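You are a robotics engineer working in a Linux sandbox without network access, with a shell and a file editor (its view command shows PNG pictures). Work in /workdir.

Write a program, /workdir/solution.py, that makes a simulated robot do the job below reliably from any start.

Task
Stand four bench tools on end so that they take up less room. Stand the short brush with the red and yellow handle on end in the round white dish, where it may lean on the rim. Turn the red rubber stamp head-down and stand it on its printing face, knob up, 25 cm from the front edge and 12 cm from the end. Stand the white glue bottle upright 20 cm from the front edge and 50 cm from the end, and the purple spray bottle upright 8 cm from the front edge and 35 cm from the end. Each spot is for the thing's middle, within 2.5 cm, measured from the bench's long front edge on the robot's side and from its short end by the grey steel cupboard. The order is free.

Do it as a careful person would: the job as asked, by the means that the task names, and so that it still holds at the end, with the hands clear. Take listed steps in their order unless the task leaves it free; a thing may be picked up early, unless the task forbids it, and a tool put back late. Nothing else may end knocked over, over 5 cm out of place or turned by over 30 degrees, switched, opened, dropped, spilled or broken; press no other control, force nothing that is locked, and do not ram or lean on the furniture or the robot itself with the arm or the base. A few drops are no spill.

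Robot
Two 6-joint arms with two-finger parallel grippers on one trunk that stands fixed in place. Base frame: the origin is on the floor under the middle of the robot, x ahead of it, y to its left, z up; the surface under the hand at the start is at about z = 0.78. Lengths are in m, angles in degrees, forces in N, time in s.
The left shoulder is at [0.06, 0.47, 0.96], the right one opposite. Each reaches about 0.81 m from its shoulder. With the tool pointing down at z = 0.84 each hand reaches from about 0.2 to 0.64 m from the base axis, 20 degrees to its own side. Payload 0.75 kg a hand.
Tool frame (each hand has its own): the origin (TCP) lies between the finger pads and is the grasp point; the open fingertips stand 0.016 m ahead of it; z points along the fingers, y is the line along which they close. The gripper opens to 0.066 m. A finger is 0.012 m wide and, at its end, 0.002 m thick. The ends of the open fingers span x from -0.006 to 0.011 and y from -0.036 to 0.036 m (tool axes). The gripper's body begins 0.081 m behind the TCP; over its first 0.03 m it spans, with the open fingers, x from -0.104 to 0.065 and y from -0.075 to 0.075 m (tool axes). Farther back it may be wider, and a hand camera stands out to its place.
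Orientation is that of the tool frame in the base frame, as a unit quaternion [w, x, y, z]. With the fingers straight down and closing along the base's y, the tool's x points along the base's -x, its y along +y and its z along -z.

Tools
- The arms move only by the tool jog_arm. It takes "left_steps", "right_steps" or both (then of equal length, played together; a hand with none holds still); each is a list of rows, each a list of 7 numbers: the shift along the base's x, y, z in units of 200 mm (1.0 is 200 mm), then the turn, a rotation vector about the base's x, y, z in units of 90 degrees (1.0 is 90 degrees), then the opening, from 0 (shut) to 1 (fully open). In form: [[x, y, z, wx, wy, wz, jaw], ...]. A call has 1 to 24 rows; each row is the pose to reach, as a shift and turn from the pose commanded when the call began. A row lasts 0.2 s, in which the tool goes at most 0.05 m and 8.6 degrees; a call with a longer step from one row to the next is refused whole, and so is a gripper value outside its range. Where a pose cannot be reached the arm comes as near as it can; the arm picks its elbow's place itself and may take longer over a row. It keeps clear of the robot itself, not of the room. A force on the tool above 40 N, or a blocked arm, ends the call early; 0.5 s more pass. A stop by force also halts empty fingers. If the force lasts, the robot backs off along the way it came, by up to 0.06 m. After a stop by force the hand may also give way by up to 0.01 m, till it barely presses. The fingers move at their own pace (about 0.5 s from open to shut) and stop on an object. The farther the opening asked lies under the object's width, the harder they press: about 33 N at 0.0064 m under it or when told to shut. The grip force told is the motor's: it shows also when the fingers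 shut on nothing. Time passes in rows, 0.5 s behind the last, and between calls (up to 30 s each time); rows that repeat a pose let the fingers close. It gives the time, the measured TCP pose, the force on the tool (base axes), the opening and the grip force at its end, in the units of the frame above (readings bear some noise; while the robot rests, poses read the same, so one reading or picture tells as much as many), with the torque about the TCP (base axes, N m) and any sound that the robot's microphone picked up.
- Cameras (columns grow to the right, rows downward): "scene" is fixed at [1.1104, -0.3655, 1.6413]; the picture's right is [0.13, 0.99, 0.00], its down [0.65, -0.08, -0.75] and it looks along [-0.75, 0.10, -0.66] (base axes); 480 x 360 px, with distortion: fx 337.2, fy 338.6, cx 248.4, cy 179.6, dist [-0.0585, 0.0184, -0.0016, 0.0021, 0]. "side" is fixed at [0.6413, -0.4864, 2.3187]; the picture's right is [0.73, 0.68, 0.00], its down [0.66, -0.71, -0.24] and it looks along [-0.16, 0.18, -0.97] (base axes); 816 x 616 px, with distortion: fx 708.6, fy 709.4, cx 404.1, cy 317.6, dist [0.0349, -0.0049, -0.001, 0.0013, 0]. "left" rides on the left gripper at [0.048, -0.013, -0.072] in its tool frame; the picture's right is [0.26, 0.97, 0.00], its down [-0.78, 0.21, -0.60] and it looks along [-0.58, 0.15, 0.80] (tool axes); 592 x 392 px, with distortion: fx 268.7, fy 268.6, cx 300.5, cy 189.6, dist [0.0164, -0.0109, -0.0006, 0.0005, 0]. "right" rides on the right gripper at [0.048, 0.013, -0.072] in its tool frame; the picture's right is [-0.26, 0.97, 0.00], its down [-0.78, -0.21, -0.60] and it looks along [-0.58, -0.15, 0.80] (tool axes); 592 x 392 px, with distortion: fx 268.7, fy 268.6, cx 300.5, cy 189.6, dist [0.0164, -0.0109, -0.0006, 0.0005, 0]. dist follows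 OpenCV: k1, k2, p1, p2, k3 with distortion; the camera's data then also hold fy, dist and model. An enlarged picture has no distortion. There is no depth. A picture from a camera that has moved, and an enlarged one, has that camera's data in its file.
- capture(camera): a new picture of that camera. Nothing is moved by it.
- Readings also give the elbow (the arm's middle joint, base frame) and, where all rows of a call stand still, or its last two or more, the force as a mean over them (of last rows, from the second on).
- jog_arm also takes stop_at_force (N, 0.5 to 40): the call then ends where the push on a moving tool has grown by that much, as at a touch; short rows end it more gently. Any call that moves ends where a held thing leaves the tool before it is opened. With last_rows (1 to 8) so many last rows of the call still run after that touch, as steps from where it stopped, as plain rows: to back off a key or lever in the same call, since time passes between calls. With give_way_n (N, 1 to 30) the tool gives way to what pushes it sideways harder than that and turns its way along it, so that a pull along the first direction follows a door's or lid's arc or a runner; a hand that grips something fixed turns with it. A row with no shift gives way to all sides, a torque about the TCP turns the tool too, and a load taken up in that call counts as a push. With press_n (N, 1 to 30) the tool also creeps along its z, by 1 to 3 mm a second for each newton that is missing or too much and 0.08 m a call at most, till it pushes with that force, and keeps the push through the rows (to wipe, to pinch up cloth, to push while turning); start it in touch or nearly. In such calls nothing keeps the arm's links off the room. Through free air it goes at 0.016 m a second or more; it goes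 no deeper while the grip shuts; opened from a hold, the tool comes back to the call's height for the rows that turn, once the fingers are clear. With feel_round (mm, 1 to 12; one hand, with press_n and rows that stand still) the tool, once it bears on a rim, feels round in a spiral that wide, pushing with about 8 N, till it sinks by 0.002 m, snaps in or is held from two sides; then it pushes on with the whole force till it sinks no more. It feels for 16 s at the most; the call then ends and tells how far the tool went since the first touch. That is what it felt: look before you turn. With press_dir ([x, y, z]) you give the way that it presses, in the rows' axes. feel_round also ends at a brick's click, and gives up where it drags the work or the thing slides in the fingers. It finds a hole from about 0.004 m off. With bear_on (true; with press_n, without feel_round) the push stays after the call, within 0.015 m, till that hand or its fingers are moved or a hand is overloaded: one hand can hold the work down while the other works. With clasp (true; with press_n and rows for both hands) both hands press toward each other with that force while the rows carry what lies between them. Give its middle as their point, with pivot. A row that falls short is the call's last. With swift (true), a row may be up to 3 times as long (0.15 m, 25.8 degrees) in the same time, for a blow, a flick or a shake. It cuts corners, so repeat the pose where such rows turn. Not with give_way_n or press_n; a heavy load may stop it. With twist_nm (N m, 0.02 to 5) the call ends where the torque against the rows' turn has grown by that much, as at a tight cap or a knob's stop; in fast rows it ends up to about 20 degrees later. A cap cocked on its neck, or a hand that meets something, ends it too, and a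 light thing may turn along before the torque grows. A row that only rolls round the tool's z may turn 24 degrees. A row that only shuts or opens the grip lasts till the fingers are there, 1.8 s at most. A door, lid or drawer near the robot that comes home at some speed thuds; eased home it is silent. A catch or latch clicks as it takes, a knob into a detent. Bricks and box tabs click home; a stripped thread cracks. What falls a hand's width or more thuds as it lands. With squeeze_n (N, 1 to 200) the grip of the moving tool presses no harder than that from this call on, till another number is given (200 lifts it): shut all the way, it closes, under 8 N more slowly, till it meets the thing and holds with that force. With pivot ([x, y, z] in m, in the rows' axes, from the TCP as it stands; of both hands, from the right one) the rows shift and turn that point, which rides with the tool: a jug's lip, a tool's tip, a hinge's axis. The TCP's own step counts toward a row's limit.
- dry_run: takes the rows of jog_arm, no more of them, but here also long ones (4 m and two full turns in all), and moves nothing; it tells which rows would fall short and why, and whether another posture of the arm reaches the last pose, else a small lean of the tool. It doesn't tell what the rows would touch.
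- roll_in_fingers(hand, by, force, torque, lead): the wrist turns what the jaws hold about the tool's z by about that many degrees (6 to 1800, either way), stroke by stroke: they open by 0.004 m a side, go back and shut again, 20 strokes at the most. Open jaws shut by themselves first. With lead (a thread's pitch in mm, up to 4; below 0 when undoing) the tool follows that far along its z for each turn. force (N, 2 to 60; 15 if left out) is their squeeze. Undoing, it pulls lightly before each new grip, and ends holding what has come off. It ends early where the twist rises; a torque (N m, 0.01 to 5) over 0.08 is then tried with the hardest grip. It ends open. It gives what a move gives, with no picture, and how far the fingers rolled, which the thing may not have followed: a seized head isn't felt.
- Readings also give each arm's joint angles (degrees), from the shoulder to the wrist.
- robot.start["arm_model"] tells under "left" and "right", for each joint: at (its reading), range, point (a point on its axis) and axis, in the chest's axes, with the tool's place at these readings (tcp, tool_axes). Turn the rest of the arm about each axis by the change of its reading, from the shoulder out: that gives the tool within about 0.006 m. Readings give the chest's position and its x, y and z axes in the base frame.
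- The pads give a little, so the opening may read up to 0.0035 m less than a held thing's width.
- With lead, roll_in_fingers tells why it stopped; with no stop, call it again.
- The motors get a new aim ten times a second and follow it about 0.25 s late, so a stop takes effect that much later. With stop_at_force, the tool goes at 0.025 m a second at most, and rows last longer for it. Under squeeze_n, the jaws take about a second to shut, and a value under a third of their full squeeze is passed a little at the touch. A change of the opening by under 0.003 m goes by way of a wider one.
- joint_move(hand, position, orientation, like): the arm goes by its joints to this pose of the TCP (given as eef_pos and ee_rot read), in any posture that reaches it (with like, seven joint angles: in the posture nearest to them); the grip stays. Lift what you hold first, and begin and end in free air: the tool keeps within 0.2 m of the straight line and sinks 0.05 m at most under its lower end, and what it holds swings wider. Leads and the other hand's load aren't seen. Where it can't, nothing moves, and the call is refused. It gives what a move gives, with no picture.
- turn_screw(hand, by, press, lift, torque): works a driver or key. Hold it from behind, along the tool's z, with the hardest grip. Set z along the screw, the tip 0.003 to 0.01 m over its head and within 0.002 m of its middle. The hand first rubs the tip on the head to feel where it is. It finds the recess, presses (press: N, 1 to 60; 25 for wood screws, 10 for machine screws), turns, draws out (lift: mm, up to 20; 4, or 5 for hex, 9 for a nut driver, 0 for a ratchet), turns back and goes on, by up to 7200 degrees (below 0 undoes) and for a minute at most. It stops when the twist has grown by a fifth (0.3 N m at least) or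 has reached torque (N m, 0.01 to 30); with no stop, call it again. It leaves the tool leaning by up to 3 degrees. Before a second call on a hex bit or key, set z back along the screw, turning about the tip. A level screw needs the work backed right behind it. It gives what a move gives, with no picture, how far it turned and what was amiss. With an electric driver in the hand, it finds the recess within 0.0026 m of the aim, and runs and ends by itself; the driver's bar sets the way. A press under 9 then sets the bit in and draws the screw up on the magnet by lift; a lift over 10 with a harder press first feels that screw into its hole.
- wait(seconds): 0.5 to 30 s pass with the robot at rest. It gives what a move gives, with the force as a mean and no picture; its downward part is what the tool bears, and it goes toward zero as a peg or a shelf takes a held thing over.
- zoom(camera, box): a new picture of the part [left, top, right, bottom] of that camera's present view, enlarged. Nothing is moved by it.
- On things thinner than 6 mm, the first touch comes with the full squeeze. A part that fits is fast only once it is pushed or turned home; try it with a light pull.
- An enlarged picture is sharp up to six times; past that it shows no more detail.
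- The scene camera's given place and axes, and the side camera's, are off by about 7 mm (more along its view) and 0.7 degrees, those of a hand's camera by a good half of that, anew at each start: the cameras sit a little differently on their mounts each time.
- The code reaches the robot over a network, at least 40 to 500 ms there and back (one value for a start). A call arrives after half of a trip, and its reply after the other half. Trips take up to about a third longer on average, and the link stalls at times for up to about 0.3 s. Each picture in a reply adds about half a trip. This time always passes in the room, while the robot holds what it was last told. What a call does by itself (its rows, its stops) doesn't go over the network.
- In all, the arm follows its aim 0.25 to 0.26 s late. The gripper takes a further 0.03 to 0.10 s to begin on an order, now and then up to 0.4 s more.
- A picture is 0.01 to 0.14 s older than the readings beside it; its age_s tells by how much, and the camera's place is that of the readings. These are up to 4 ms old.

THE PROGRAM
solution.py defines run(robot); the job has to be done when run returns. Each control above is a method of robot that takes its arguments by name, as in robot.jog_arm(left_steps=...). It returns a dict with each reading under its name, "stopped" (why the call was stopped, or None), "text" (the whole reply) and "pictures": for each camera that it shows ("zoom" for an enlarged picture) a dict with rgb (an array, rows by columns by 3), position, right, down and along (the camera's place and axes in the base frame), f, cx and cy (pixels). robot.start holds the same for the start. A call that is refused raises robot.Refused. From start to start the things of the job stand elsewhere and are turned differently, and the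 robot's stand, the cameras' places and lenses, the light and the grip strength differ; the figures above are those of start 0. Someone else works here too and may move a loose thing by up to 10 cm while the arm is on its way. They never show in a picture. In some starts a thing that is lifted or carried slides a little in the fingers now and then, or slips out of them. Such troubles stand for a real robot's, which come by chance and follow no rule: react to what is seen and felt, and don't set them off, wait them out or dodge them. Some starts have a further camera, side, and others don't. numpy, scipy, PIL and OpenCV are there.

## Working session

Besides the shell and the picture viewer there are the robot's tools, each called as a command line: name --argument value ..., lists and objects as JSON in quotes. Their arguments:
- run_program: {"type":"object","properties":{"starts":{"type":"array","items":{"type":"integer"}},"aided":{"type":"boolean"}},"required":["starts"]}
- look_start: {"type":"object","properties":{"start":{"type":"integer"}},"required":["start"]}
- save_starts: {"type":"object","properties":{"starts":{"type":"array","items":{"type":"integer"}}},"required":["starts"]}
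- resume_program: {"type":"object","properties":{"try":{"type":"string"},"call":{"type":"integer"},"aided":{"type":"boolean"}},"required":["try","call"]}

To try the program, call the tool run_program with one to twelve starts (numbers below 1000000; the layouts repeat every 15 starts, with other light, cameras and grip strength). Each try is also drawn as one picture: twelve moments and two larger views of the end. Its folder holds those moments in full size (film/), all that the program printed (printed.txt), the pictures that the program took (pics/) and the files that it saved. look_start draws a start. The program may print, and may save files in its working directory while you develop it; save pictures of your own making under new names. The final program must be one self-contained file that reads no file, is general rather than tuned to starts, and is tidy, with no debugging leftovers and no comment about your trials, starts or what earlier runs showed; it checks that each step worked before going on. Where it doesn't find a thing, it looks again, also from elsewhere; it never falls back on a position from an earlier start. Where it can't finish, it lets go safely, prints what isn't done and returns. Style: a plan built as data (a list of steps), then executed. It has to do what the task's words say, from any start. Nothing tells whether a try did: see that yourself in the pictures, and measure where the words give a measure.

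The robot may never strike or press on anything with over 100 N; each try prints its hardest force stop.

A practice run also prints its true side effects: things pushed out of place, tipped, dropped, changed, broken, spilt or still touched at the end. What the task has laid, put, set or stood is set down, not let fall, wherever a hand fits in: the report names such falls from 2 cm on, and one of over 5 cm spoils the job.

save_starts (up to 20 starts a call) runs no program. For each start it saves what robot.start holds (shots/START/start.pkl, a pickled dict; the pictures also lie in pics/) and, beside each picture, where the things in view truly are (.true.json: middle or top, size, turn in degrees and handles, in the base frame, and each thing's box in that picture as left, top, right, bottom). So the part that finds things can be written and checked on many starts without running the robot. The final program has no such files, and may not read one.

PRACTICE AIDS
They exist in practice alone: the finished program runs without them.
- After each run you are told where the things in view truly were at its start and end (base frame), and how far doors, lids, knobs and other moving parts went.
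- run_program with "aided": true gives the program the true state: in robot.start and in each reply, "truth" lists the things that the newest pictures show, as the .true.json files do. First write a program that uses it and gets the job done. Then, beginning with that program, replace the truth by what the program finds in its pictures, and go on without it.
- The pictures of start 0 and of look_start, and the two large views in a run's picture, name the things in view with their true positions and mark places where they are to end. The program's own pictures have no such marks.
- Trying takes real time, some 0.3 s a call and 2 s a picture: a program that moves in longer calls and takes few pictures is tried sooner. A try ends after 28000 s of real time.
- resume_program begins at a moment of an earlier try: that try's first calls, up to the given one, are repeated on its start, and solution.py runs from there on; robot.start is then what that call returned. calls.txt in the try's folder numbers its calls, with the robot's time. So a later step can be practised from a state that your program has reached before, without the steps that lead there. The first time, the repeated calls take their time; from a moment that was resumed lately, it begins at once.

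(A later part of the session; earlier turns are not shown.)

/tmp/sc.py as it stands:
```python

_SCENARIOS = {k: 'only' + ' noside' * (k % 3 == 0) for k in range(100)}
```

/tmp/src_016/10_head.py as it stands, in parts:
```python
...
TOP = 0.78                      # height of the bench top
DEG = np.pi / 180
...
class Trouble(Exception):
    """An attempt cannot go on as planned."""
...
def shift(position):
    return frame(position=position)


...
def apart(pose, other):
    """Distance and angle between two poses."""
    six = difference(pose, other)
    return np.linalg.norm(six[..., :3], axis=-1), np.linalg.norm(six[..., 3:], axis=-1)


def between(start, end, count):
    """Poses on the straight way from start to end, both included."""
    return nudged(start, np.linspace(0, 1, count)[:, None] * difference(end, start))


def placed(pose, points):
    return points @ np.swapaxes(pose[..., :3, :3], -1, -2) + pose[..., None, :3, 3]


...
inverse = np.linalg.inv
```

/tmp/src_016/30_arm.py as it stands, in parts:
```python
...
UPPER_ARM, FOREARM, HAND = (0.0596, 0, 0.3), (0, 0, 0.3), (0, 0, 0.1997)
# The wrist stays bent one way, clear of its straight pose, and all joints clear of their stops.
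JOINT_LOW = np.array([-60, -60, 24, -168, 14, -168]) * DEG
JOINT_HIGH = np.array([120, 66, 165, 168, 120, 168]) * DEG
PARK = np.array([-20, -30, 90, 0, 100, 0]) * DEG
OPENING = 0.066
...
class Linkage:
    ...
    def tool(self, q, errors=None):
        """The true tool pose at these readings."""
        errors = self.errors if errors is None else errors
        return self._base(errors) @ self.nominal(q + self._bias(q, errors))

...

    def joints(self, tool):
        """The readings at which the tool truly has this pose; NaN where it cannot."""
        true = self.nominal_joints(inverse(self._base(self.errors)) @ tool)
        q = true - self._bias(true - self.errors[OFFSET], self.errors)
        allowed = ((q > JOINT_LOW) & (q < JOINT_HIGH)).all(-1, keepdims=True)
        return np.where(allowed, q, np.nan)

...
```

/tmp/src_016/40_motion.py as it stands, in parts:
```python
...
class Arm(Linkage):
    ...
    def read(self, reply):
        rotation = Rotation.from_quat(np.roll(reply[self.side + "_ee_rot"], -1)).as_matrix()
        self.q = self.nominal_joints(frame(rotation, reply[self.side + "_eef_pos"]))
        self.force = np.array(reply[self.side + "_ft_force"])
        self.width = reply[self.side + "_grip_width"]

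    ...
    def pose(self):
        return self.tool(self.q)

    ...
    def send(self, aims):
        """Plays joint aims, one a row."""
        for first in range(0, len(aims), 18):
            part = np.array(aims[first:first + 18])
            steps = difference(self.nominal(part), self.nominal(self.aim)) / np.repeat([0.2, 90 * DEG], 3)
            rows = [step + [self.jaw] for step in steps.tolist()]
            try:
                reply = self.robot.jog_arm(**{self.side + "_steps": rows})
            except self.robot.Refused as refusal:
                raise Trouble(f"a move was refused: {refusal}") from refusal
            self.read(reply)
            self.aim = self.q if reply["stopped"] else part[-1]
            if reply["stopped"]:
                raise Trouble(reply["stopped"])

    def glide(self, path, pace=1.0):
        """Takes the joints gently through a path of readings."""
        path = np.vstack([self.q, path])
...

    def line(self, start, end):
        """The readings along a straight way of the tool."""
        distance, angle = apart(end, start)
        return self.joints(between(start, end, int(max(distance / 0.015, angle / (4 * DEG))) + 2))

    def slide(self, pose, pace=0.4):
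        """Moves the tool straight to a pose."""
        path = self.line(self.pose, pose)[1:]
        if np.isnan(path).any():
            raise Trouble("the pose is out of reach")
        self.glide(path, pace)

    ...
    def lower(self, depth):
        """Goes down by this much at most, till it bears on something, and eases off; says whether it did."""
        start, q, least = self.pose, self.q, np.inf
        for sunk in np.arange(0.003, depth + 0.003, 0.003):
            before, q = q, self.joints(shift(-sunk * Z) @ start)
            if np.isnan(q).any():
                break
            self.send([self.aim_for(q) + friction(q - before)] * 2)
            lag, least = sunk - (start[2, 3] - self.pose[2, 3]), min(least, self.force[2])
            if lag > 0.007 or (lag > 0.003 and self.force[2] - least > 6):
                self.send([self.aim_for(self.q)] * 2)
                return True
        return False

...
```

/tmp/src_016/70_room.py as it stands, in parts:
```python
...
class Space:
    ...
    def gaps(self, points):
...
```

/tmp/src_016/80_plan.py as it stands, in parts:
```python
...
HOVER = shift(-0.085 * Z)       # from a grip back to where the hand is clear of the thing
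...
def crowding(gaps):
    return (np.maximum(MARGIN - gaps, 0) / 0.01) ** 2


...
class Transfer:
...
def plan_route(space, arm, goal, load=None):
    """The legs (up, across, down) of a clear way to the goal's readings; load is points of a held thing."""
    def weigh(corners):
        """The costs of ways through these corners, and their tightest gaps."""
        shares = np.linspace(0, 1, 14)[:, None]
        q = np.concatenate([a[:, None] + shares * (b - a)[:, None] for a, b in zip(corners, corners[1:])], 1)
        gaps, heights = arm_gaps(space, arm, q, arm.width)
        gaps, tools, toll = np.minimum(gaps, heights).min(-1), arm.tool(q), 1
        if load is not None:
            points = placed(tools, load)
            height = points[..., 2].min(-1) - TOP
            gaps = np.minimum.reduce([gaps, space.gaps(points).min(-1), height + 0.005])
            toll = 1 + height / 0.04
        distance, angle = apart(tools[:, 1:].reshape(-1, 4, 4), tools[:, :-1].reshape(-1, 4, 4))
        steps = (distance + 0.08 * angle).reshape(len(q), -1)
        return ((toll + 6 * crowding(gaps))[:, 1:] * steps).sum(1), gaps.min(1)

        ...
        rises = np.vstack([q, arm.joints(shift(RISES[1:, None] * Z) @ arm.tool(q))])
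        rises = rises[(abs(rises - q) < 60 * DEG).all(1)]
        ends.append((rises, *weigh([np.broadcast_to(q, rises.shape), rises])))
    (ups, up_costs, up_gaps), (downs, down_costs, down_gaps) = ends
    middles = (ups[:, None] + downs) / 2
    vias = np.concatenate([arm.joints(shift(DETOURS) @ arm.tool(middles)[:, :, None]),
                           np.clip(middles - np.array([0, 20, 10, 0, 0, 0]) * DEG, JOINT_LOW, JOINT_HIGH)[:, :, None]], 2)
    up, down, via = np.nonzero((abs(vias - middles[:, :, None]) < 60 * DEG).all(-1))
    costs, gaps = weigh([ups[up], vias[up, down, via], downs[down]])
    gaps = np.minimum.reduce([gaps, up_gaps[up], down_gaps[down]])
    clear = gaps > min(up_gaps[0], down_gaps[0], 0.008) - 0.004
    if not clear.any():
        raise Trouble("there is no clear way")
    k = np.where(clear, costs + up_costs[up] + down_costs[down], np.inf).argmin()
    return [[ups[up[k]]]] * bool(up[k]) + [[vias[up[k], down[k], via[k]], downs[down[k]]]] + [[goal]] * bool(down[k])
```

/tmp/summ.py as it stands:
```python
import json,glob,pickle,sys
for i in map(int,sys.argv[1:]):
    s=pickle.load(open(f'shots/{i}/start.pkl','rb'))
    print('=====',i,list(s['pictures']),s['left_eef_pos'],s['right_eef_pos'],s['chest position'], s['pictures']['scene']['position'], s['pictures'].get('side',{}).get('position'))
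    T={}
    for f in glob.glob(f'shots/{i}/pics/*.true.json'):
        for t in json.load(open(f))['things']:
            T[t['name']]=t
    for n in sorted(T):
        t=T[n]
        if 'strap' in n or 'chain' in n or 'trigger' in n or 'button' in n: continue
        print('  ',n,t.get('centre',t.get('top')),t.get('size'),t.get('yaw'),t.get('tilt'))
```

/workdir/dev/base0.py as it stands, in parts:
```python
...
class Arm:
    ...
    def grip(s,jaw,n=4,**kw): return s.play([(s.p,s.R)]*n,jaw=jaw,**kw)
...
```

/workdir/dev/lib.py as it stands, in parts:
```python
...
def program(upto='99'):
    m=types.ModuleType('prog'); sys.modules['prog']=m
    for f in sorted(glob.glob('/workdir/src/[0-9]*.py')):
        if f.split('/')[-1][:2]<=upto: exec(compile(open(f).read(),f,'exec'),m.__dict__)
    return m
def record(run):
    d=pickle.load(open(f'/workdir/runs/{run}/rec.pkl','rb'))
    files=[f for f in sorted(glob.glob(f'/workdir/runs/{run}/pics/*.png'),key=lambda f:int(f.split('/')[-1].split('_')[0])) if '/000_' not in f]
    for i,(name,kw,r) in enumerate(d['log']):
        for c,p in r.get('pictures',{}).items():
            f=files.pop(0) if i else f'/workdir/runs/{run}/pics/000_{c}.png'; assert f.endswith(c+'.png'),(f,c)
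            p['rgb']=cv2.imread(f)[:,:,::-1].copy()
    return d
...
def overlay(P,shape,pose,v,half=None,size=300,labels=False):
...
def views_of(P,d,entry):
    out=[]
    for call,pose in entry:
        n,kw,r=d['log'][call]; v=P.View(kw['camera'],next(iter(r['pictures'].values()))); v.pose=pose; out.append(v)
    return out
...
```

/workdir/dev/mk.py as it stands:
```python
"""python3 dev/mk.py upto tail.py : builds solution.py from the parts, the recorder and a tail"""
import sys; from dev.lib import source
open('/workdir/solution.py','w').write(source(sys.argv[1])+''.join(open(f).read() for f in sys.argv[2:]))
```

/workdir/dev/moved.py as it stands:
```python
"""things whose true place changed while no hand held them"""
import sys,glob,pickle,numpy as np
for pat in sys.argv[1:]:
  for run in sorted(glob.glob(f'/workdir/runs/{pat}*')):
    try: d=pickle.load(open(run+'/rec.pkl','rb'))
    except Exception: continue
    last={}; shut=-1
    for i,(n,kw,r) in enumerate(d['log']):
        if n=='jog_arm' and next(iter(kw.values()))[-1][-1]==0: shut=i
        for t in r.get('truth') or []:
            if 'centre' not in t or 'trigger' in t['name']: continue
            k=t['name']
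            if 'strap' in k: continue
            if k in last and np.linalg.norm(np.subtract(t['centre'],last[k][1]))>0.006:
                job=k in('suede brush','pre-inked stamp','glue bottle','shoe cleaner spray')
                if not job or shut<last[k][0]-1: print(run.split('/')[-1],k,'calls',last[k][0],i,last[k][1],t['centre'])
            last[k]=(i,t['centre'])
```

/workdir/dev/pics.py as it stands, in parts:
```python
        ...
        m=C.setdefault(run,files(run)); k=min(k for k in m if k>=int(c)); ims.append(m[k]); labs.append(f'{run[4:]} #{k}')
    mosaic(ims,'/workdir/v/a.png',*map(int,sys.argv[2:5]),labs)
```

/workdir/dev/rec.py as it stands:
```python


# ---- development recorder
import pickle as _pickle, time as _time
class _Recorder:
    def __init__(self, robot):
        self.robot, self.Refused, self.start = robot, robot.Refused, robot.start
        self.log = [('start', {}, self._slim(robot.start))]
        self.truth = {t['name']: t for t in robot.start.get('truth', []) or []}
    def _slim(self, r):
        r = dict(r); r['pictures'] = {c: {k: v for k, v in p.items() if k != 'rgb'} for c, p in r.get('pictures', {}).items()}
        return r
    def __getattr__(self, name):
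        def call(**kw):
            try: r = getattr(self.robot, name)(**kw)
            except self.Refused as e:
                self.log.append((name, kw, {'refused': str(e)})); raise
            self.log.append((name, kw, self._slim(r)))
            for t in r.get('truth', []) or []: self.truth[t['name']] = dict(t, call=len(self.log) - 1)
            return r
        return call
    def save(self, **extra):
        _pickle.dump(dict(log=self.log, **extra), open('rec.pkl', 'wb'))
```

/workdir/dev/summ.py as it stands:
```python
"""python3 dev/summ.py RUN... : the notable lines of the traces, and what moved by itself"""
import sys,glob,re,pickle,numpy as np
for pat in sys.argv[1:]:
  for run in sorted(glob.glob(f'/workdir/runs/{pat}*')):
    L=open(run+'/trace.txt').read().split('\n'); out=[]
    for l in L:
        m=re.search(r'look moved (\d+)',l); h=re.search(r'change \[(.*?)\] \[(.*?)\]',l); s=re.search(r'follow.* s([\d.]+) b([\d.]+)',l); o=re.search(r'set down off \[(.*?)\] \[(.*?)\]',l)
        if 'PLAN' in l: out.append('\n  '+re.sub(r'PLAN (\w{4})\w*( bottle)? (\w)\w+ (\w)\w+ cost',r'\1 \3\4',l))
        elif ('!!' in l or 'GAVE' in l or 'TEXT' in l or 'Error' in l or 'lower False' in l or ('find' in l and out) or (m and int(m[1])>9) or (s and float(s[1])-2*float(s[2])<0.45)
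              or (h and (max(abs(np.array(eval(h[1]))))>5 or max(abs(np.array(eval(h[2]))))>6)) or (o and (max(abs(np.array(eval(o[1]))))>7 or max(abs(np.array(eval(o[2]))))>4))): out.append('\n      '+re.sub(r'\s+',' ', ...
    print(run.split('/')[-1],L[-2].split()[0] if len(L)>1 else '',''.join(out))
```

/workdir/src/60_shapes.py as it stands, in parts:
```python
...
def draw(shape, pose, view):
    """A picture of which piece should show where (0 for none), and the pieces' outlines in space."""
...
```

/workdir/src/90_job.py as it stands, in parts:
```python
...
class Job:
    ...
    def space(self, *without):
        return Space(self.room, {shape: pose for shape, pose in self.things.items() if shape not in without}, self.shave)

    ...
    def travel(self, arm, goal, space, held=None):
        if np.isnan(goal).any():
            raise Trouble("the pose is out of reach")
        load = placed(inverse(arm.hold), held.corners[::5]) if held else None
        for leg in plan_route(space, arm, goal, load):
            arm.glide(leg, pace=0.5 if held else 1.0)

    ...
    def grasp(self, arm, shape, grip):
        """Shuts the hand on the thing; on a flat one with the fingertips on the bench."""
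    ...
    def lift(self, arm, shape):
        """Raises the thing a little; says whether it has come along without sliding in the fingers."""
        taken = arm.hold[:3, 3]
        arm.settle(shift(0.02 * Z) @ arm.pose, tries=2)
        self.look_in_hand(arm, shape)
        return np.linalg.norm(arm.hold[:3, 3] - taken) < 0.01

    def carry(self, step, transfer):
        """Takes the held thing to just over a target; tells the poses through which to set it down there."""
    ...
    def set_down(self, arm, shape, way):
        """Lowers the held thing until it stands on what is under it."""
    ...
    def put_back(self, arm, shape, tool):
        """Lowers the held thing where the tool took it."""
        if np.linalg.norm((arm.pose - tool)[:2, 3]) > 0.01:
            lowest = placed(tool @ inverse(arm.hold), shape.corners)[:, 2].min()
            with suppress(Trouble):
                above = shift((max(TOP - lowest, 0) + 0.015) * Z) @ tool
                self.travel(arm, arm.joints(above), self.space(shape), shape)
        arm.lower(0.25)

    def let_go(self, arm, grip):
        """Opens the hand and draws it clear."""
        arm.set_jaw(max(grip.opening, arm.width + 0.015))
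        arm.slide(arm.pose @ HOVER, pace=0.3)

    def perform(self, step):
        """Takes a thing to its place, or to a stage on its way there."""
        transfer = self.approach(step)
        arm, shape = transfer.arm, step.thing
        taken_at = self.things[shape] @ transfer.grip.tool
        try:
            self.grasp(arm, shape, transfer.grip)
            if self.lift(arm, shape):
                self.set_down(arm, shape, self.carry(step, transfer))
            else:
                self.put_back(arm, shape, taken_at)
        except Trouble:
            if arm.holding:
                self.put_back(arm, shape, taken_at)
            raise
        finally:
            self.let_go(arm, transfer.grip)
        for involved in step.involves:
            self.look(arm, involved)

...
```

```bash
cd /workdir; cat > dev/sub.py <<'E'
def sub(p,pairs):
    s=open(p).read()
    for a,b in pairs:
        assert s.count(a)==1,(p,a,s.count(a)); s=s.replace(a,b)
    open(p,'w').write(s)
E
python3 - <<'E'
from dev.sub import sub
sub('src/30_arm.py',[
('''# The wrist stays bent one way, clear of its straight pose, and all joints clear of their stops.
JOINT_LOW = np.array([-60, -60, 24, -168, 14, -168]) * DEG
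JOINT_HIGH = np.array([120, 66, 165, 168, 120, 168]) * DEG
''','''# Plans keep the joints clear of their stops, and elbow and wrist bent; small corrections may use the spare.
JOINT_LOW = np.array([-60, -60, 36, -168, 14, -168]) * DEG
JOINT_HIGH = np.array([120, 66, 165, 168, 120, 168]) * DEG
SPARE = np.array([10, 3, 12, 5, 5, 5]) * DEG
'''),
('def joints(self, tool):','def joints(self, tool, spare=0):'),
('(q > JOINT_LOW) & (q < JOINT_HIGH)','(q > JOINT_LOW - spare) & (q < JOINT_HIGH + spare)'),
])
sub('src/40_motion.py',[
('''            self.aim = self.q if reply["stopped"] else part[-1]
            if reply["stopped"]:
                raise Trouble(reply["stopped"])
''','''            if reply["stopped"]:
                self.aim, self.lead = self.q, np.zeros(6)
                raise Trouble(reply["stopped"])
            self.aim = part[-1]
'''),
('''    def line(self, start, end):
        """The readings along a straight way of the tool."""
        distance, angle = apart(end, start)
        return self.joints(between(start, end, int(max(distance / 0.015, angle / (4 * DEG))) + 2))

    def slide(self, pose, pace=0.4):
        """Moves the tool straight to a pose."""
        path = self.line(self.pose, pose)[1:]
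''','''    def slide(self, pose, pace=0.4):
        """Moves the tool straight to a pose."""
        distance, angle = apart(pose, self.pose)
        path = self.joints(between(self.pose, pose, int(max(distance / 0.015, angle / (4 * DEG))) + 2), SPARE)[1:]
'''),
('self.joints(shift(-sunk * Z) @ start)','self.joints(shift(-sunk * Z) @ start, SPARE)'),
])
sub('src/80_plan.py',[
('''    def weigh(corners):
        """The costs of ways through these corners, and their tightest gaps."""''','''    def weigh(corners, fine=0):
        """The costs of ways through these corners, with a fine for touching, and their tightest gaps."""'''),
('((toll + 6 * crowding(gaps))[:, 1:]','((toll + 6 * crowding(gaps) + fine * (gaps < 0))[:, 1:]'),
('weigh([ups[up], vias[up, down, via], downs[down]])','weigh([ups[up], vias[up, down, via], downs[down]], fine=500)'),
])
sub('src/90_job.py',[
('''        if np.linalg.norm((arm.pose - tool)[:2, 3]) > 0.01:
            lowest = placed(tool @ inverse(arm.hold), shape.corners)[:, 2].min()
            with suppress(Trouble):
                above = shift((max(TOP - lowest, 0) + 0.015) * Z) @ tool
                self.travel(arm, arm.joints(above), self.space(shape), shape)
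        arm.lower(0.25)
''','''        lowest = placed(tool @ inverse(arm.hold), shape.corners)[:, 2].min()
        above = shift((max(TOP - lowest, 0) + 0.015) * Z) @ tool
        for _ in range(2):
            with suppress(Trouble):
                if arm.holding and apart(arm.pose, above)[0] > 0.025:
                    self.travel(arm, arm.joints(above, SPARE), self.space(shape), shape)
        with suppress(Trouble):
            arm.lower(0.25 * arm.holding)
'''),
('''        arm.slide(arm.pose @ HOVER, pace=0.3)
''','''        for way_out in (arm.pose @ HOVER, shift(0.04 * Z) @ arm.pose @ shift(-0.04 * Z)):
            with suppress(Trouble):
                return arm.slide(way_out, pace=0.3)
'''),
('''        taken_at = self.things[shape] @ transfer.grip.tool
        try:
            self.grasp(arm, shape, transfer.grip)
            if self.lift(arm, shape):
                self.set_down(arm, shape, self.carry(step, transfer))
            else:
                self.put_back(arm, shape, taken_at)
        except Trouble:
            if arm.holding:
                self.put_back(arm, shape, taken_at)
            raise
        finally:
            self.let_go(arm, transfer.grip)
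''','''        taken_at, arrived = self.things[shape] @ transfer.grip.tool, False
        try:
            self.grasp(arm, shape, transfer.grip)
            if self.lift(arm, shape):
                self.set_down(arm, shape, self.carry(step, transfer))
                arrived = True
        finally:
            if not arrived:
                transfer.grip.cost += 1
                self.put_back(arm, shape, taken_at)
            self.let_go(arm, transfer.grip)
'''),
])
E
grep -n "arm.line\|\.line(" src/* dev/trace.py
```

```text
(no output)
```

```bash
cd /workdir; python3 - <<'E'
from dev.sub import sub
sub('src/90_job.py',[
('''        with suppress(Trouble):
            arm.lower(0.25 * arm.holding)
''','''        if arm.holding:
            with suppress(Trouble):
                arm.lower(0.25)
'''),
('''            if not arrived:
                transfer.grip.cost += 1
                self.put_back(arm, shape, taken_at)
''','''            if not arrived:
                transfer.grip.cost += 1     # the next attempt may as well go another way
                if arm.holding:
                    self.put_back(arm, shape, taken_at)
'''),
])
E
python3 dev/mk.py 99; python3 -m pyflakes solution.py 2>/dev/null; awk 'length>120' solution.py | wc -l; awk 'length>110' solution.py | wc -l; wc -l solution.py; grep -c "" solution.py
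```

```text
4
34
1629 solution.py
1629
```

```bash
cd /workdir; echo "
_SCENARIOS = {44: 'back', 45: 'fore noside', 46: 'noside', 47: 'back noside', 49: 'noside'}" > /tmp/sc.py; python3 dev/mk.py 99 dev/rec.py dev/trace.py /tmp/sc.py dev/scen.py; python3 -c "import ast;ast.parse(open('solution.py').read())"
```

```text
(no output)
```

run_program --starts '[44,45,46,47,48,49,50,51]' --aided true

```text
start 44: the program ran to its end; ended at 691 s after 376 calls; force stops 0; side effects: none; picture: runs/018_start44/film.png
truly, at the start (base frame, m): suede brush middle [0.288, -0.081, 0.79], turned 78.0 degrees; dip dish top [0.413, -0.026, 0.788], turned -160.0 degrees; shoe cleaner spray middle [0.294, 0.27, 0.892], turned 0.0 degrees; bench end top [0.37, 0.11, 0.78], turned -90.0 degrees; pre-inked stamp middle [0.516, 0.121, 0.795], turned -91.0 degrees; glue bottle middle [0.346, -0.201, 0.867], turned 62.0 degrees; packing strip top [0.34, -0.47, 0.78], turned -90.0 degrees; shoe cleaner spray trigger middle [0.263, 0.27, 0.96], turned to -0.0 degrees (shut 0.0, open 20.0); solid toe form middle [0.326, 0.12, 0.796], turned -90.0 degrees; dipping dish middle [0.413, -0.026, 0.803], turned -160.0 degrees; short end of the ankle strap middle [0.511, -0.179, 0.866]; parcel scale tare button middle [0.514, -0.07, 0.799], slid to -0.0 (shut 0.0, open 0.002); short end of the ankle strap middle [0.512, -0.268, 0.866]; heat dial middle [0.638, 0.235, 0.84], turned to -45.0 degrees (shut -45.0, open 45.0); ankle strap middle [0.548, -0.212, 0.843]; blower switch middle [0.64, 0.16, 0.836], turned to -12.0 degrees (shut -12.0, open 12.0)
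truly, at the end (base frame, m): suede brush middle [0.385, -0.017, 0.854], turned -14.0 degrees; dip dish top [0.409, -0.025, 0.788], turned -160.0 degrees; shoe cleaner spray middle [0.282, -0.003, 0.892], turned -60.0 degrees; bench end top [0.37, 0.11, 0.78], turned -90.0 degrees; pre-inked stamp middle [0.454, 0.228, 0.816], turned -61.0 degrees; glue bottle middle [0.402, -0.149, 0.867], turned 54.0 degrees; packing strip top [0.34, -0.47, 0.78], turned -90.0 degrees
truly, parts that move: shoe cleaner spray trigger turns from 0 (shut) to 20 (open) degrees: -0 at the start, -0 to -0 on the way, -0 at the end; parcel scale tare button slides from 0 (shut) to 2 (open) mm: -0 at the start, -0 to -0 on the way, -0 at the end; heat dial turns from -45 (shut) to 45 (open) degrees: -45 at the start, -45 to -45 on the way, -45 at the end; blower switch turns from -12 (shut) to 12 (open) degrees: -12 at the start, -12 to -12 on the way, -12 at the end; silver left shoe ankle chain turns from -70 (shut) to 70 (open) degrees: 0 at the start, 0 to 0 on the way, 0 at the end; blower head turns from -30 (shut) to 25 (open) degrees: -0 at the start, -0 to -0 on the way, -0 at the end; silver right shoe ankle chain turns from -70 (shut) to 70 (open) degrees: 0 at the start, 0 to 0 on the way, 0 at the end; print key slides from 0 (shut) to 2 (open) mm: -0 at the start, -0 to -0 on the way, -0 at the end

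start 45: the program ran to its end; ended at 725 s after 347 calls; force stops 0; side effects: none; picture: runs/018_start45/film.png
truly, at the start (base frame, m): suede brush middle [0.285, -0.028, 0.79], turned 98.0 degrees; dip dish top [0.413, -0.041, 0.788], turned -18.0 degrees; shoe cleaner spray middle [0.298, 0.197, 0.892], turned 0.0 degrees; bench end top [0.37, 0.11, 0.78], turned -90.0 degrees; pre-inked stamp middle [0.516, 0.121, 0.795], turned -91.0 degrees; glue bottle middle [0.321, -0.323, 0.867], turned -21.0 degrees; packing strip top [0.34, -0.47, 0.78], turned -90.0 degrees; shoe cleaner spray trigger middle [0.267, 0.197, 0.96], turned to -0.0 degrees (shut 0.0, open 20.0); solid toe form middle [0.326, 0.12, 0.796], turned -90.0 degrees; dipping dish middle [0.413, -0.041, 0.803], turned -18.0 degrees; short end of the ankle strap middle [0.511, -0.179, 0.866]; short end of the ankle strap middle [0.512, -0.267, 0.866]; parcel scale tare button middle [0.514, -0.07, 0.799], slid to -0.0 (shut 0.0, open 0.002); ankle strap middle [0.548, -0.212, 0.843]; silver left shoe ankle chain middle [0.569, -0.219, 0.827], turned to 0.0 degrees (shut -70.0, open 70.0); ankle strap middle [0.544, -0.303, 0.841]
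truly, at the end (base frame, m): suede brush middle [0.408, -0.014, 0.854], turned -79.0 degrees; dip dish top [0.413, -0.036, 0.788], turned -19.0 degrees; shoe cleaner spray middle [0.284, 0.002, 0.892], turned -45.0 degrees; bench end top [0.37, 0.11, 0.78], turned -90.0 degrees; pre-inked stamp middle [0.455, 0.227, 0.816], turned -77.0 degrees; glue bottle middle [0.406, -0.151, 0.867], turned 18.0 degrees; packing strip top [0.34, -0.47, 0.78], turned -90.0 degrees
truly, parts that move: shoe cleaner spray trigger turns from 0 (shut) to 20 (open) degrees: -0 at the start, -0 to -0 on the way, -0 at the end; parcel scale tare button slides from 0 (shut) to 2 (open) mm: -0 at the start, -0 to -0 on the way, -0 at the end; silver left shoe ankle chain turns from -70 (shut) to 70 (open) degrees: 0 at the start, 0 to 0 on the way, 0 at the end; blower switch turns from -12 (shut) to 12 (open) degrees: -12 at the start, -12 to -12 on the way, -12 at the end; blower head turns from -30 (shut) to 25 (open) degrees: -0 at the start, -0 to -0 on the way, -0 at the end; heat dial turns from -45 (shut) to 45 (open) degrees: -45 at the start, -45 to -45 on the way, -45 at the end; blower fan turns from 0 (shut) to 360 (open) degrees: 0 at the start, 0 to 0 on the way, 0 at the end; silver right shoe ankle chain turns from -70 (shut) to 70 (open) degrees: 0 at the start, 0 to 0 on the way, 0 at the end

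start 46: the program ran to its end; ended at 800 s after 346 calls; force stops 0; side effects: none; picture: runs/018_start46/film.png
truly, at the start (base frame, m): suede brush middle [0.264, -0.076, 0.79], turned 129.0 degrees; dip dish top [0.426, -0.022, 0.788], turned -81.0 degrees; shoe cleaner spray middle [0.294, 0.185, 0.892], turned 0.0 degrees; bench end top [0.37, 0.11, 0.78], turned -90.0 degrees; pre-inked stamp middle [0.516, 0.121, 0.795], turned -91.0 degrees; glue bottle middle [0.339, -0.175, 0.867], turned -176.0 degrees; packing strip top [0.34, -0.47, 0.78], turned -90.0 degrees; shoe cleaner spray trigger middle [0.263, 0.185, 0.96], turned to -0.0 degrees (shut 0.0, open 20.0); solid toe form middle [0.326, 0.12, 0.796], turned -90.0 degrees; dipping dish middle [0.426, -0.022, 0.803], turned -81.0 degrees; short end of the ankle strap middle [0.511, -0.179, 0.866]; parcel scale tare button middle [0.514, -0.07, 0.799], slid to -0.0 (shut 0.0, open 0.002); short end of the ankle strap middle [0.512, -0.268, 0.866]; heat dial middle [0.638, 0.235, 0.84], turned to -45.0 degrees (shut -45.0, open 45.0); blower switch middle [0.64, 0.16, 0.836], turned to -12.0 degrees (shut -12.0, open 12.0); ankle strap middle [0.548, -0.212, 0.843]
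truly, at the end (base frame, m): suede brush middle [0.401, -0.014, 0.854], turned -13.0 degrees; dip dish top [0.421, -0.021, 0.788], turned -83.0 degrees; shoe cleaner spray middle [0.288, -0.003, 0.892], turned -45.0 degrees; bench end top [0.37, 0.11, 0.78], turned -90.0 degrees; pre-inked stamp middle [0.45, 0.229, 0.816], turned -92.0 degrees; glue bottle middle [0.404, -0.149, 0.867], turned 171.0 degrees; packing strip top [0.34, -0.47, 0.78], turned -90.0 degrees
truly, parts that move: shoe cleaner spray trigger turns from 0 (shut) to 20 (open) degrees: -0 at the start, -0 to -0 on the way, -0 at the end; parcel scale tare button slides from 0 (shut) to 2 (open) mm: -0 at the start, -0 to -0 on the way, -0 at the end; heat dial turns from -45 (shut) to 45 (open) degrees: -45 at the start, -45 to -45 on the way, -45 at the end; blower switch turns from -12 (shut) to 12 (open) degrees: -12 at the start, -12 to -12 on the way, -12 at the end; silver left shoe ankle chain turns from -70 (shut) to 70 (open) degrees: 0 at the start, 0 to 0 on the way, 0 at the end; blower head turns from -30 (shut) to 25 (open) degrees: -0 at the start, -0 to -0 on the way, -0 at the end; silver right shoe ankle chain turns from -70 (shut) to 70 (open) degrees: 0 at the start, 0 to 0 on the way, 0 at the end; print key slides from 0 (shut) to 2 (open) mm: -0 at the start, -0 to -0 on the way, -0 at the end
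Setback: what is left cannot be found

start 47: the program ran to its end; ended at 617 s after 319 calls; force stops 0; side effects: none; picture: runs/018_start47/film.png
truly, at the start (base frame, m): suede brush middle [0.302, 0.003, 0.79], turned 68.0 degrees; dip dish top [0.403, 0.007, 0.788], turned -1.0 degrees; shoe cleaner spray middle [0.273, 0.123, 0.892], turned 0.0 degrees; bench end top [0.37, 0.11, 0.78], turned -90.0 degrees; pre-inked stamp middle [0.516, 0.121, 0.795], turned -91.0 degrees; glue bottle middle [0.339, -0.362, 0.867], turned -50.0 degrees; packing strip top [0.34, -0.47, 0.78], turned -90.0 degrees; shoe cleaner spray trigger middle [0.242, 0.123, 0.96], turned to -0.0 degrees (shut 0.0, open 20.0); solid toe form middle [0.392, 0.118, 0.796], turned -89.0 degrees; dipping dish middle [0.403, 0.007, 0.803], turned -1.0 degrees; short end of the ankle strap middle [0.511, -0.179, 0.866]; short end of the ankle strap middle [0.512, -0.268, 0.866]; parcel scale tare button middle [0.514, -0.07, 0.799], slid to -0.0 (shut 0.0, open 0.002); ankle strap middle [0.548, -0.212, 0.843]; silver left shoe ankle chain middle [0.569, -0.219, 0.827], turned to 0.0 degrees (shut -70.0, open 70.0); blower switch middle [0.64, 0.16, 0.836], turned to -12.0 degrees (shut -12.0, open 12.0)
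truly, at the end (base frame, m): suede brush middle [0.374, 0.002, 0.854], turned 15.0 degrees; dip dish top [0.401, 0.009, 0.788], turned 1.0 degrees; shoe cleaner spray middle [0.283, 0.007, 0.892], turned -31.0 degrees; bench end top [0.37, 0.11, 0.78], turned -90.0 degrees; pre-inked stamp middle [0.454, 0.229, 0.816], turned -61.0 degrees; glue bottle middle [0.405, -0.145, 0.867], turned -67.0 degrees; packing strip top [0.34, -0.47, 0.78], turned -90.0 degrees
truly, parts that move: shoe cleaner spray trigger turns from 0 (shut) to 20 (open) degrees: -0 at the start, -0 to -0 on the way, -0 at the end; parcel scale tare button slides from 0 (shut) to 2 (open) mm: -0 at the start, -0 to -0 on the way, -0 at the end; silver left shoe ankle chain turns from -70 (shut) to 70 (open) degrees: 0 at the start, 0 to 0 on the way, 0 at the end; blower switch turns from -12 (shut) to 12 (open) degrees: -12 at the start, -12 to -12 on the way, -12 at the end; blower head turns from -30 (shut) to 25 (open) degrees: -0 at the start, -0 to -0 on the way, -0 at the end; heat dial turns from -45 (shut) to 45 (open) degrees: -45 at the start, -45 to -45 on the way, -45 at the end; blower fan turns from 0 (shut) to 360 (open) degrees: 0 at the start, 0 to 0 on the way, 0 at the end; silver right shoe ankle chain turns from -70 (shut) to 70 (open) degrees: 0 at the start, 0 to 0 on the way, 0 at the end

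start 48: the program ran to its end; ended at 584 s after 355 calls; force stops 0; side effects: none; picture: runs/018_start48/film.png
truly, at the start (base frame, m): suede brush middle [0.307, -0.001, 0.79], turned -88.0 degrees; dip dish top [0.417, -0.033, 0.788], turned -91.0 degrees; shoe cleaner spray middle [0.28, 0.138, 0.892], turned 0.0 degrees; bench end top [0.37, 0.11, 0.78], turned -90.0 degrees; pre-inked stamp middle [0.516, 0.121, 0.795], turned -91.0 degrees; glue bottle middle [0.331, -0.309, 0.867], turned -67.0 degrees; packing strip top [0.34, -0.47, 0.78], turned -90.0 degrees; shoe cleaner spray trigger middle [0.249, 0.138, 0.96], turned to -0.0 degrees (shut 0.0, open 20.0); short end of the ankle strap middle [0.511, -0.179, 0.866]; dipping dish middle [0.417, -0.033, 0.803], turned -91.0 degrees; short end of the ankle strap middle [0.512, -0.268, 0.866]; solid toe form middle [0.392, 0.107, 0.796], turned -84.0 degrees; parcel scale tare button middle [0.514, -0.07, 0.799], slid to -0.0 (shut 0.0, open 0.002); ankle strap middle [0.548, -0.212, 0.843]; silver left shoe ankle chain middle [0.569, -0.219, 0.827], turned to 0.0 degrees (shut -70.0, open 70.0); left party shoe middle [0.611, -0.185, 0.834], turned -86.0 degrees
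truly, at the end (base frame, m): suede brush middle [0.418, -0.056, 0.854], turned 92.0 degrees; dip dish top [0.417, -0.035, 0.788], turned -91.0 degrees; shoe cleaner spray middle [0.28, 0.0, 0.892], turned -31.0 degrees; bench end top [0.37, 0.11, 0.78], turned -90.0 degrees; pre-inked stamp middle [0.457, 0.225, 0.816], turned -60.0 degrees; glue bottle middle [0.409, -0.152, 0.867], turned -25.0 degrees; packing strip top [0.34, -0.47, 0.78], turned -90.0 degrees
truly, parts that move: shoe cleaner spray trigger turns from 0 (shut) to 20 (open) degrees: -0 at the start, -0 to -0 on the way, -0 at the end; parcel scale tare button slides from 0 (shut) to 2 (open) mm: -0 at the start, -0 to -0 on the way, -0 at the end; silver left shoe ankle chain turns from -70 (shut) to 70 (open) degrees: 0 at the start, 0 to 0 on the way, 0 at the end; blower switch turns from -12 (shut) to 12 (open) degrees: -12 at the start, -12 to -12 on the way, -12 at the end; blower head turns from -30 (shut) to 25 (open) degrees: -0 at the start, -0 to -0 on the way, -0 at the end; heat dial turns from -45 (shut) to 45 (open) degrees: -45 at the start, -45 to -45 on the way, -45 at the end; silver right shoe ankle chain turns from -70 (shut) to 70 (open) degrees: 0 at the start, 0 to 0 on the way, 0 at the end; print key slides from 0 (shut) to 2 (open) mm: -0 at the start, -0 to -0 on the way, -0 at the end

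start 49: the program ran to its end; ended at 526 s after 277 calls; force stops 0; side effects: none; picture: runs/018_start49/film.png
truly, at the start (base frame, m): suede brush middle [0.258, 0.046, 0.79], turned -33.0 degrees; dip dish top [0.415, -0.03, 0.788], turned -114.0 degrees; shoe cleaner spray middle [0.291, 0.227, 0.892], turned 0.0 degrees; bench end top [0.37, 0.11, 0.78], turned -90.0 degrees; pre-inked stamp middle [0.516, 0.121, 0.795], turned -91.0 degrees; glue bottle middle [0.333, -0.3, 0.867], turned 104.0 degrees; packing strip top [0.34, -0.47, 0.78], turned -90.0 degrees; shoe cleaner spray trigger middle [0.26, 0.227, 0.96], turned to -0.0 degrees (shut 0.0, open 20.0); short end of the ankle strap middle [0.511, -0.179, 0.866]; dipping dish middle [0.415, -0.03, 0.803], turned -114.0 degrees; short end of the ankle strap middle [0.512, -0.268, 0.866]; parcel scale tare button middle [0.514, -0.07, 0.799], slid to -0.0 (shut 0.0, open 0.002); ankle strap middle [0.548, -0.212, 0.843]; solid toe form middle [0.326, 0.12, 0.796], turned -90.0 degrees; silver left shoe ankle chain middle [0.569, -0.219, 0.827], turned to 0.0 degrees (shut -70.0, open 70.0); left party shoe middle [0.611, -0.185, 0.834], turned -86.0 degrees
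truly, at the end (base frame, m): suede brush middle [0.422, -0.006, 0.854], turned -108.0 degrees; dip dish top [0.415, -0.027, 0.788], turned -114.0 degrees; shoe cleaner spray middle [0.277, 0.006, 0.892], turned -46.0 degrees; bench end top [0.37, 0.11, 0.78], turned -90.0 degrees; pre-inked stamp middle [0.454, 0.228, 0.816], turned -75.0 degrees; glue bottle middle [0.404, -0.147, 0.867], turned 140.0 degrees; packing strip top [0.34, -0.47, 0.78], turned -90.0 degrees
truly, parts that move: shoe cleaner spray trigger turns from 0 (shut) to 20 (open) degrees: -0 at the start, -0 to -0 on the way, -0 at the end; parcel scale tare button slides from 0 (shut) to 2 (open) mm: -0 at the start, -0 to -0 on the way, -0 at the end; silver left shoe ankle chain turns from -70 (shut) to 70 (open) degrees: 0 at the start, 0 to 0 on the way, 0 at the end; silver right shoe ankle chain turns from -70 (shut) to 70 (open) degrees: 0 at the start, 0 to 0 on the way, 0 at the end; blower switch turns from -12 (shut) to 12 (open) degrees: -12 at the start, -12 to -12 on the way, -12 at the end; blower head turns from -30 (shut) to 25 (open) degrees: -0 at the start, -0 to -0 on the way, -0 at the end; heat dial turns from -45 (shut) to 45 (open) degrees: -45 at the start, -45 to -45 on the way, -45 at the end; print key slides from 0 (shut) to 2 (open) mm: -0 at the start, -0 to -0 on the way, -0 at the end

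start 50: the program ran to its end; ended at 500 s after 317 calls; force stops 0; side effects: none; picture: runs/018_start50/film.png
truly, at the start (base frame, m): suede brush middle [0.242, 0.006, 0.79], turned -100.0 degrees; dip dish top [0.411, 0.005, 0.788], turned 92.0 degrees; shoe cleaner spray middle [0.285, 0.279, 0.892], turned 0.0 degrees; bench end top [0.37, 0.11, 0.78], turned -90.0 degrees; pre-inked stamp middle [0.516, 0.121, 0.795], turned -91.0 degrees; glue bottle middle [0.325, -0.194, 0.867], turned -137.0 degrees; packing strip top [0.34, -0.47, 0.78], turned -90.0 degrees; shoe cleaner spray trigger middle [0.254, 0.279, 0.96], turned to -0.0 degrees (shut 0.0, open 20.0); short end of the ankle strap middle [0.511, -0.179, 0.866]; dipping dish middle [0.411, 0.005, 0.803], turned 92.0 degrees; short end of the ankle strap middle [0.512, -0.268, 0.866]; solid toe form middle [0.326, 0.12, 0.796], turned -90.0 degrees; ankle strap middle [0.548, -0.212, 0.843]; parcel scale tare button middle [0.514, -0.07, 0.799], slid to -0.0 (shut 0.0, open 0.002); silver left shoe ankle chain middle [0.569, -0.219, 0.827], turned to 0.0 degrees (shut -70.0, open 70.0); ankle strap middle [0.544, -0.304, 0.841]
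truly, at the end (base frame, m): suede brush middle [0.388, -0.001, 0.854], turned 11.0 degrees; dip dish top [0.409, 0.005, 0.788], turned 92.0 degrees; shoe cleaner spray middle [0.285, 0.0, 0.892], turned -61.0 degrees; bench end top [0.37, 0.11, 0.78], turned -90.0 degrees; pre-inked stamp middle [0.456, 0.228, 0.816], turned -74.0 degrees; glue bottle middle [0.406, -0.152, 0.867], turned -156.0 degrees; packing strip top [0.34, -0.47, 0.78], turned -90.0 degrees
truly, parts that move: shoe cleaner spray trigger turns from 0 (shut) to 20 (open) degrees: -0 at the start, -0 to -0 on the way, -0 at the end; parcel scale tare button slides from 0 (shut) to 2 (open) mm: -0 at the start, -0 to -0 on the way, -0 at the end; silver left shoe ankle chain turns from -70 (shut) to 70 (open) degrees: 0 at the start, 0 to 0 on the way, 0 at the end; silver right shoe ankle chain turns from -70 (shut) to 70 (open) degrees: 0 at the start, 0 to 0 on the way, 0 at the end; blower switch turns from -12 (shut) to 12 (open) degrees: -12 at the start, -12 to -12 on the way, -12 at the end; blower head turns from -30 (shut) to 25 (open) degrees: -0 at the start, -0 to -0 on the way, -0 at the end; heat dial turns from -45 (shut) to 45 (open) degrees: -45 at the start, -45 to -45 on the way, -45 at the end; print key slides from 0 (shut) to 2 (open) mm: -0 at the start, -0 to -0 on the way, -0 at the end

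start 51: the program ran to its end; ended at 496 s after 320 calls; force stops 0; side effects: none; picture: runs/018_start51/film.png
truly, at the start (base frame, m): suede brush middle [0.301, 0.018, 0.79], turned 41.0 degrees; dip dish top [0.475, 0.045, 0.788], turned 12.0 degrees; shoe cleaner spray middle [0.334, 0.363, 0.892], turned 0.0 degrees; bench end top [0.42, 0.16, 0.78], turned -90.0 degrees; pre-inked stamp middle [0.566, 0.171, 0.795], turned -91.0 degrees; glue bottle middle [0.374, -0.143, 0.867], turned 92.0 degrees; packing strip top [0.39, -0.42, 0.78], turned -90.0 degrees; shoe cleaner spray trigger middle [0.303, 0.363, 0.96], turned to -0.0 degrees (shut 0.0, open 20.0); short end of the ankle strap middle [0.561, -0.129, 0.866]; dipping dish middle [0.475, 0.045, 0.803], turned 12.0 degrees; short end of the ankle strap middle [0.562, -0.217, 0.866]; parcel scale tare button middle [0.564, -0.02, 0.799], slid to -0.0 (shut 0.0, open 0.002); ankle strap middle [0.598, -0.162, 0.843]; solid toe form middle [0.376, 0.17, 0.796], turned -90.0 degrees; silver left shoe ankle chain middle [0.619, -0.169, 0.827], turned to 0.0 degrees (shut -70.0, open 70.0); ankle strap middle [0.594, -0.253, 0.841]
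truly, at the end (base frame, m): suede brush middle [0.451, 0.04, 0.854], turned 14.0 degrees; dip dish top [0.472, 0.045, 0.788], turned 13.0 degrees; shoe cleaner spray middle [0.333, 0.049, 0.892], turned -61.0 degrees; bench end top [0.42, 0.16, 0.78], turned -90.0 degrees; pre-inked stamp middle [0.503, 0.279, 0.816], turned -15.0 degrees; glue bottle middle [0.449, -0.1, 0.867], turned 80.0 degrees; packing strip top [0.39, -0.42, 0.78], turned -90.0 degrees; lid of the front GOLD EU 36 box middle [0.339, -0.898, 0.938], turned -89.0 degrees
truly, parts that move: shoe cleaner spray trigger turns from 0 (shut) to 20 (open) degrees: -0 at the start, -0 to -0 on the way, -0 at the end; parcel scale tare button slides from 0 (shut) to 2 (open) mm: -0 at the start, -0 to -0 on the way, -0 at the end; silver left shoe ankle chain turns from -70 (shut) to 70 (open) degrees: 0 at the start, 0 to 0 on the way, 0 at the end; blower switch turns from -12 (shut) to 12 (open) degrees: -12 at the start, -12 to -12 on the way, -12 at the end; heat dial turns from -45 (shut) to 45 (open) degrees: -45 at the start, -45 to -45 on the way, -45 at the end; blower head turns from -30 (shut) to 25 (open) degrees: -0 at the start, -0 to -0 on the way, -0 at the end; silver right shoe ankle chain turns from -70 (shut) to 70 (open) degrees: 0 at the start, 0 to 0 on the way, 0 at the end; print key slides from 0 (shut) to 2 (open) mm: -0 at the start, -0 to -0 on the way, -0 at the end
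```

```bash
cd /workdir; python3 dev/summ.py 018 | grep -v "find " | cut -c1-150 | awk '/^018/{printf "\n%s",$0;next} /^  #/{printf " |%s %s %s %s",$1,$2,$3,$4;next} {printf "\n%s\n",$0}' | grep -v '^$'; python3 dev/lean.py 018 | cut -c1-120; python3 dev/moved.py 018
```

```text
018_start44 #376  |#43 brus rf 2.2
      #99 look moved 61
 |#104 brus rf 2.2 |#155 glue rf 0.2 |#193 spra lf 0.6
      #229 set down off [1,-8,0] [-2,0,0]
 |#238 stam ls 8.7 |#285 stam lf 1.1
018_start45 #347  |#41 brus rf 1.9
      #86 look moved 66
 |#89 brus rf 1.9 |#132 glue rf 0.4
      #148 in hand e75 s0.82 b0.03 change [-2,-1,-23] [0,-1,0] c[317,-317,868] tilt 0 | err [-4,4,0] true tilt 2 foot 0 w14.5
      #152 GAVE UP
 |#157 glue rf 0.4 |#188 spra lf 0.5 |#224 stam ls 9.0 |#267 stam lf 1.3
      #347 follow stamp e303 s0.66 b0.12 c[453,227,816] tilt 0 | err [-2,0,0] true tilt 0 foot 0
018_start46 #346  |#40 brus rs 7.3 |#83 brus rf 0.9 |#128 glue rf 0.2 |#160 spra lf 0.4 |#195 stam ls 9.4 |#235 stam lf 1.8
018_start47 #319  |#41 brus rf 0.7
      #89 look moved 61
 |#92 brus lf 2.0 |#133 glue rf 0.4 |#167 spra lf 0.4
      #201 !! plan_transfer Blocked('no hand gets at it')
      #201 !! perform Blocked('no hand gets at it')
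      #201 !! plan_transfer Blocked('no hand gets at it')
      #201 !! plan_transfer Blocked('no hand gets at it')
      #201 !! plan_transfer Blocked('no hand gets at it')
 |#201 stam ls 7.4
      #242 !! NOTE shave 0.006 StandAt
 |#243 stam lf 1.1
      #319 follow stamp e349 s0.64 b0.14 c[456,233,816] tilt 2 | err [2,4,0] true tilt 0 foot 0
018_start48 #355  |#44 brus rs 5.7 |#90 brus rf 1.3 |#143 glue rf 0.3 |#184 spra lf 0.4 |#224 stam ls 9.1 |#269 stam lf 1.1
018_start49 #277  |#41 brus lf 7.1 |#88 glue rf 0.3 |#120 spra lf 0.5
      #154 look moved 11
 |#155 stam ls 8.8 |#196 stam lf 1.4
018_start50 #317  |#43 brus lf 2.6 |#98 glue rf 0.2 |#138 spra lf 0.6 |#181 stam ls 9.4 |#230 stam lf 1.2
018_start51 #320  |#43 brus rf 1.1 |#95 glue rf 0.5 |#138 spra lf 0.5
      #165 in hand e180 s0.58 b0.05 change [-2,0,-30] [1,-4,1] c[345,46,900] tilt 1 | err [7,-2,6] true tilt 2 foot -1 w23.6
 |#181 stam ls 10.1 |#230 stam lf 1.3
      #256 in hand e163 s0.92 b0.03 change [0,0,-2] [0,14,0] c[522,241,809] tilt 76 | err [10,-3,0] true tilt 75 foot 5 w25.6
      #320 follow stamp e348 s0.66 b0.13 c[513,276,816] tilt 0 | err [10,-3,0] true tilt 0 foot 0
018_start44 #86 t76 a-31 c2 f46 | #92 t76 a-13 c-1 f0 | #93 t31 a-25 c-2 f0 dish moved 0
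018_start44 #137 t92 a-11 c-0 f57 | #145 t94 a-25 c1 f-1 | #146 t94 a-25 c2 f-1 dish moved 4
018_start45 #73 t105 a-0 c-2 f52 | #81 t106 a-20 c2 f-3 | #82 t155 a-29 c2 f-2 dish moved 0
018_start45 #117 t92 a-9 c5 f58 | #124 t93 a-26 c-0 f-1 | #125 t90 a-23 c1 f0 dish moved 5
018_start46 #114 t92 a-11 c2 f56 | #120 t92 a-23 c3 f0 | #121 t90 a-21 c2 f0 dish moved 5
018_start47 #78 t76 a-31 c4 f45 | #84 t76 a-11 c2 f0 | #85 t31 a-24 c0 f0 dish moved 1
018_start47 #120 t92 a-8 c1 f57 | #126 t93 a-24 c0 f0 | #127 t97 a-28 c0 f-1 dish moved 3
018_start48 #125 t92 a-7 c-7 f61 | #133 t92 a-24 c-4 f0 | #134 t90 a21 c2 f0 dish moved 2
018_start49 #75 t93 a-9 c1 f54 | #80 t93 a-26 c-4 f4 | #81 t90 a-22 c0 f0 dish moved 3
018_start50 #80 t92 a-9 c-5 f55 | #88 t93 a-25 c1 f-1 | #89 t90 a-22 c-1 f0 dish moved 2
018_start51 #76 t92 a-11 c3 f53 | #83 t93 a-26 c2 f-1 | #84 t91 a-23 c1 f0 dish moved 3
```

```bash
cd /workdir; for s in 44 45 46 47 48 49 50 51; do echo "== $s"; grep -E "follow|find" runs/018_start$s/trace.txt | awk '{n=$1} {print}' | tail -9 | grep find | sed -E 's/ +/ /g; s/ bottle//' | awk '{printf "%s %s %s %s %s | ", $1,$3,$4,$5,$6} END{print ""}'; done; grep -n -E "none|!!" runs/018_start46/trace.txt | cut -c1-150
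```

```text
== 44
#376 brush e921 s0.68 b0.06 | #376 dish e537 s0.73 b0.03 | #376 glue e476 s0.90 b0.01 | #376 spray e1383 s0.65 b0.05 | #376 stamp e477 s0.74 b0.12 | 
== 45
#347 brush e745 s0.68 b0.04 | #347 dish e461 s0.76 b0.02 | #347 glue e463 s0.96 b0.01 | #347 spray e1191 s0.65 b0.05 | #347 stamp e307 s0.67 b0.12 | 
== 46
#346 brush e816 s0.66 b0.04 | #346 dish e485 s0.68 b0.02 | #346 glue e363 s0.76 b0.01 | #346 spray e901 s0.63 b0.04 | #346 stamp e287 s0.63 b0.11 | 
== 47
#319 brush e765 s0.68 b0.05 | #319 dish e440 s0.71 b0.03 | #319 glue e490 s0.93 b0.00 | #319 spray e1179 s0.62 b0.05 | #319 stamp e349 s0.64 b0.14 | 
== 48
#355 brush e1026 s0.70 b0.04 | #355 dish e641 s0.74 b0.02 | #355 glue e519 s0.92 b0.00 | #355 spray e1585 s0.68 b0.04 | #355 stamp e533 s0.77 b0.12 | 
== 49
#277 brush e783 s0.76 b0.02 | #277 dish e413 s0.70 b0.02 | #277 glue e481 s0.94 b0.00 | #277 spray e1243 s0.68 b0.04 | #277 stamp e413 s0.75 b0.13 | 
== 50
#317 brush e754 s0.68 b0.04 | #317 dish e473 s0.74 b0.02 | #317 glue e619 s0.96 b0.00 | #317 spray e1303 s0.65 b0.06 | #317 stamp e439 s0.75 b0.11 | 
== 51
#320 brush e730 s0.60 b0.06 | #320 dish e420 s0.62 b0.03 | #320 glue e616 s0.91 b0.01 | #320 spray e1680 s0.68 b0.05 | #320 stamp e352 s0.67 b0.13 | 
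173:#309   follow stamp none 
174:#309   find stamp none 
```

```bash
cd /workdir; cat > /tmp/o1.py <<'E'
import sys; sys.path.insert(0,'/workdir')
from dev.lib import *
P=program(); run,call,name=sys.argv[1],int(sys.argv[2]),sys.argv[3]; sh={s.name.split()[0]:s for s in (P.BRUSH,P.STAMP,P.GLUE,P.SPRAY,P.DISH)}[name]
d=record(run); f=[x for x in d['fits'] if x[0]==call and x[1]==sh.name][0]; vs=views_of(P,d,f[4]); a=[];b=[]
for v in vs:
    im=overlay(P,sh,f[3],v,size=190)
    if im is None: continue
    cv=P.draw(sh,f[3],v)[0]; shown=v.colours[cv>0]
    cv2.putText(im,'%s %d %.2f'%(v.camera,len(shown),np.mean(shown==1)),(2,12),0,0.42,(255,255,255)); a.append(im); b.append(overlay(P,sh,f[3],v,size=190,labels=True))
cv2.imwrite('/workdir/v/a.png',np.vstack([np.hstack(a[:8]),np.hstack(b[:8])]))
E
python3 /tmp/o1.py 018_start46 309 stamp
```

```text
(no output)
```

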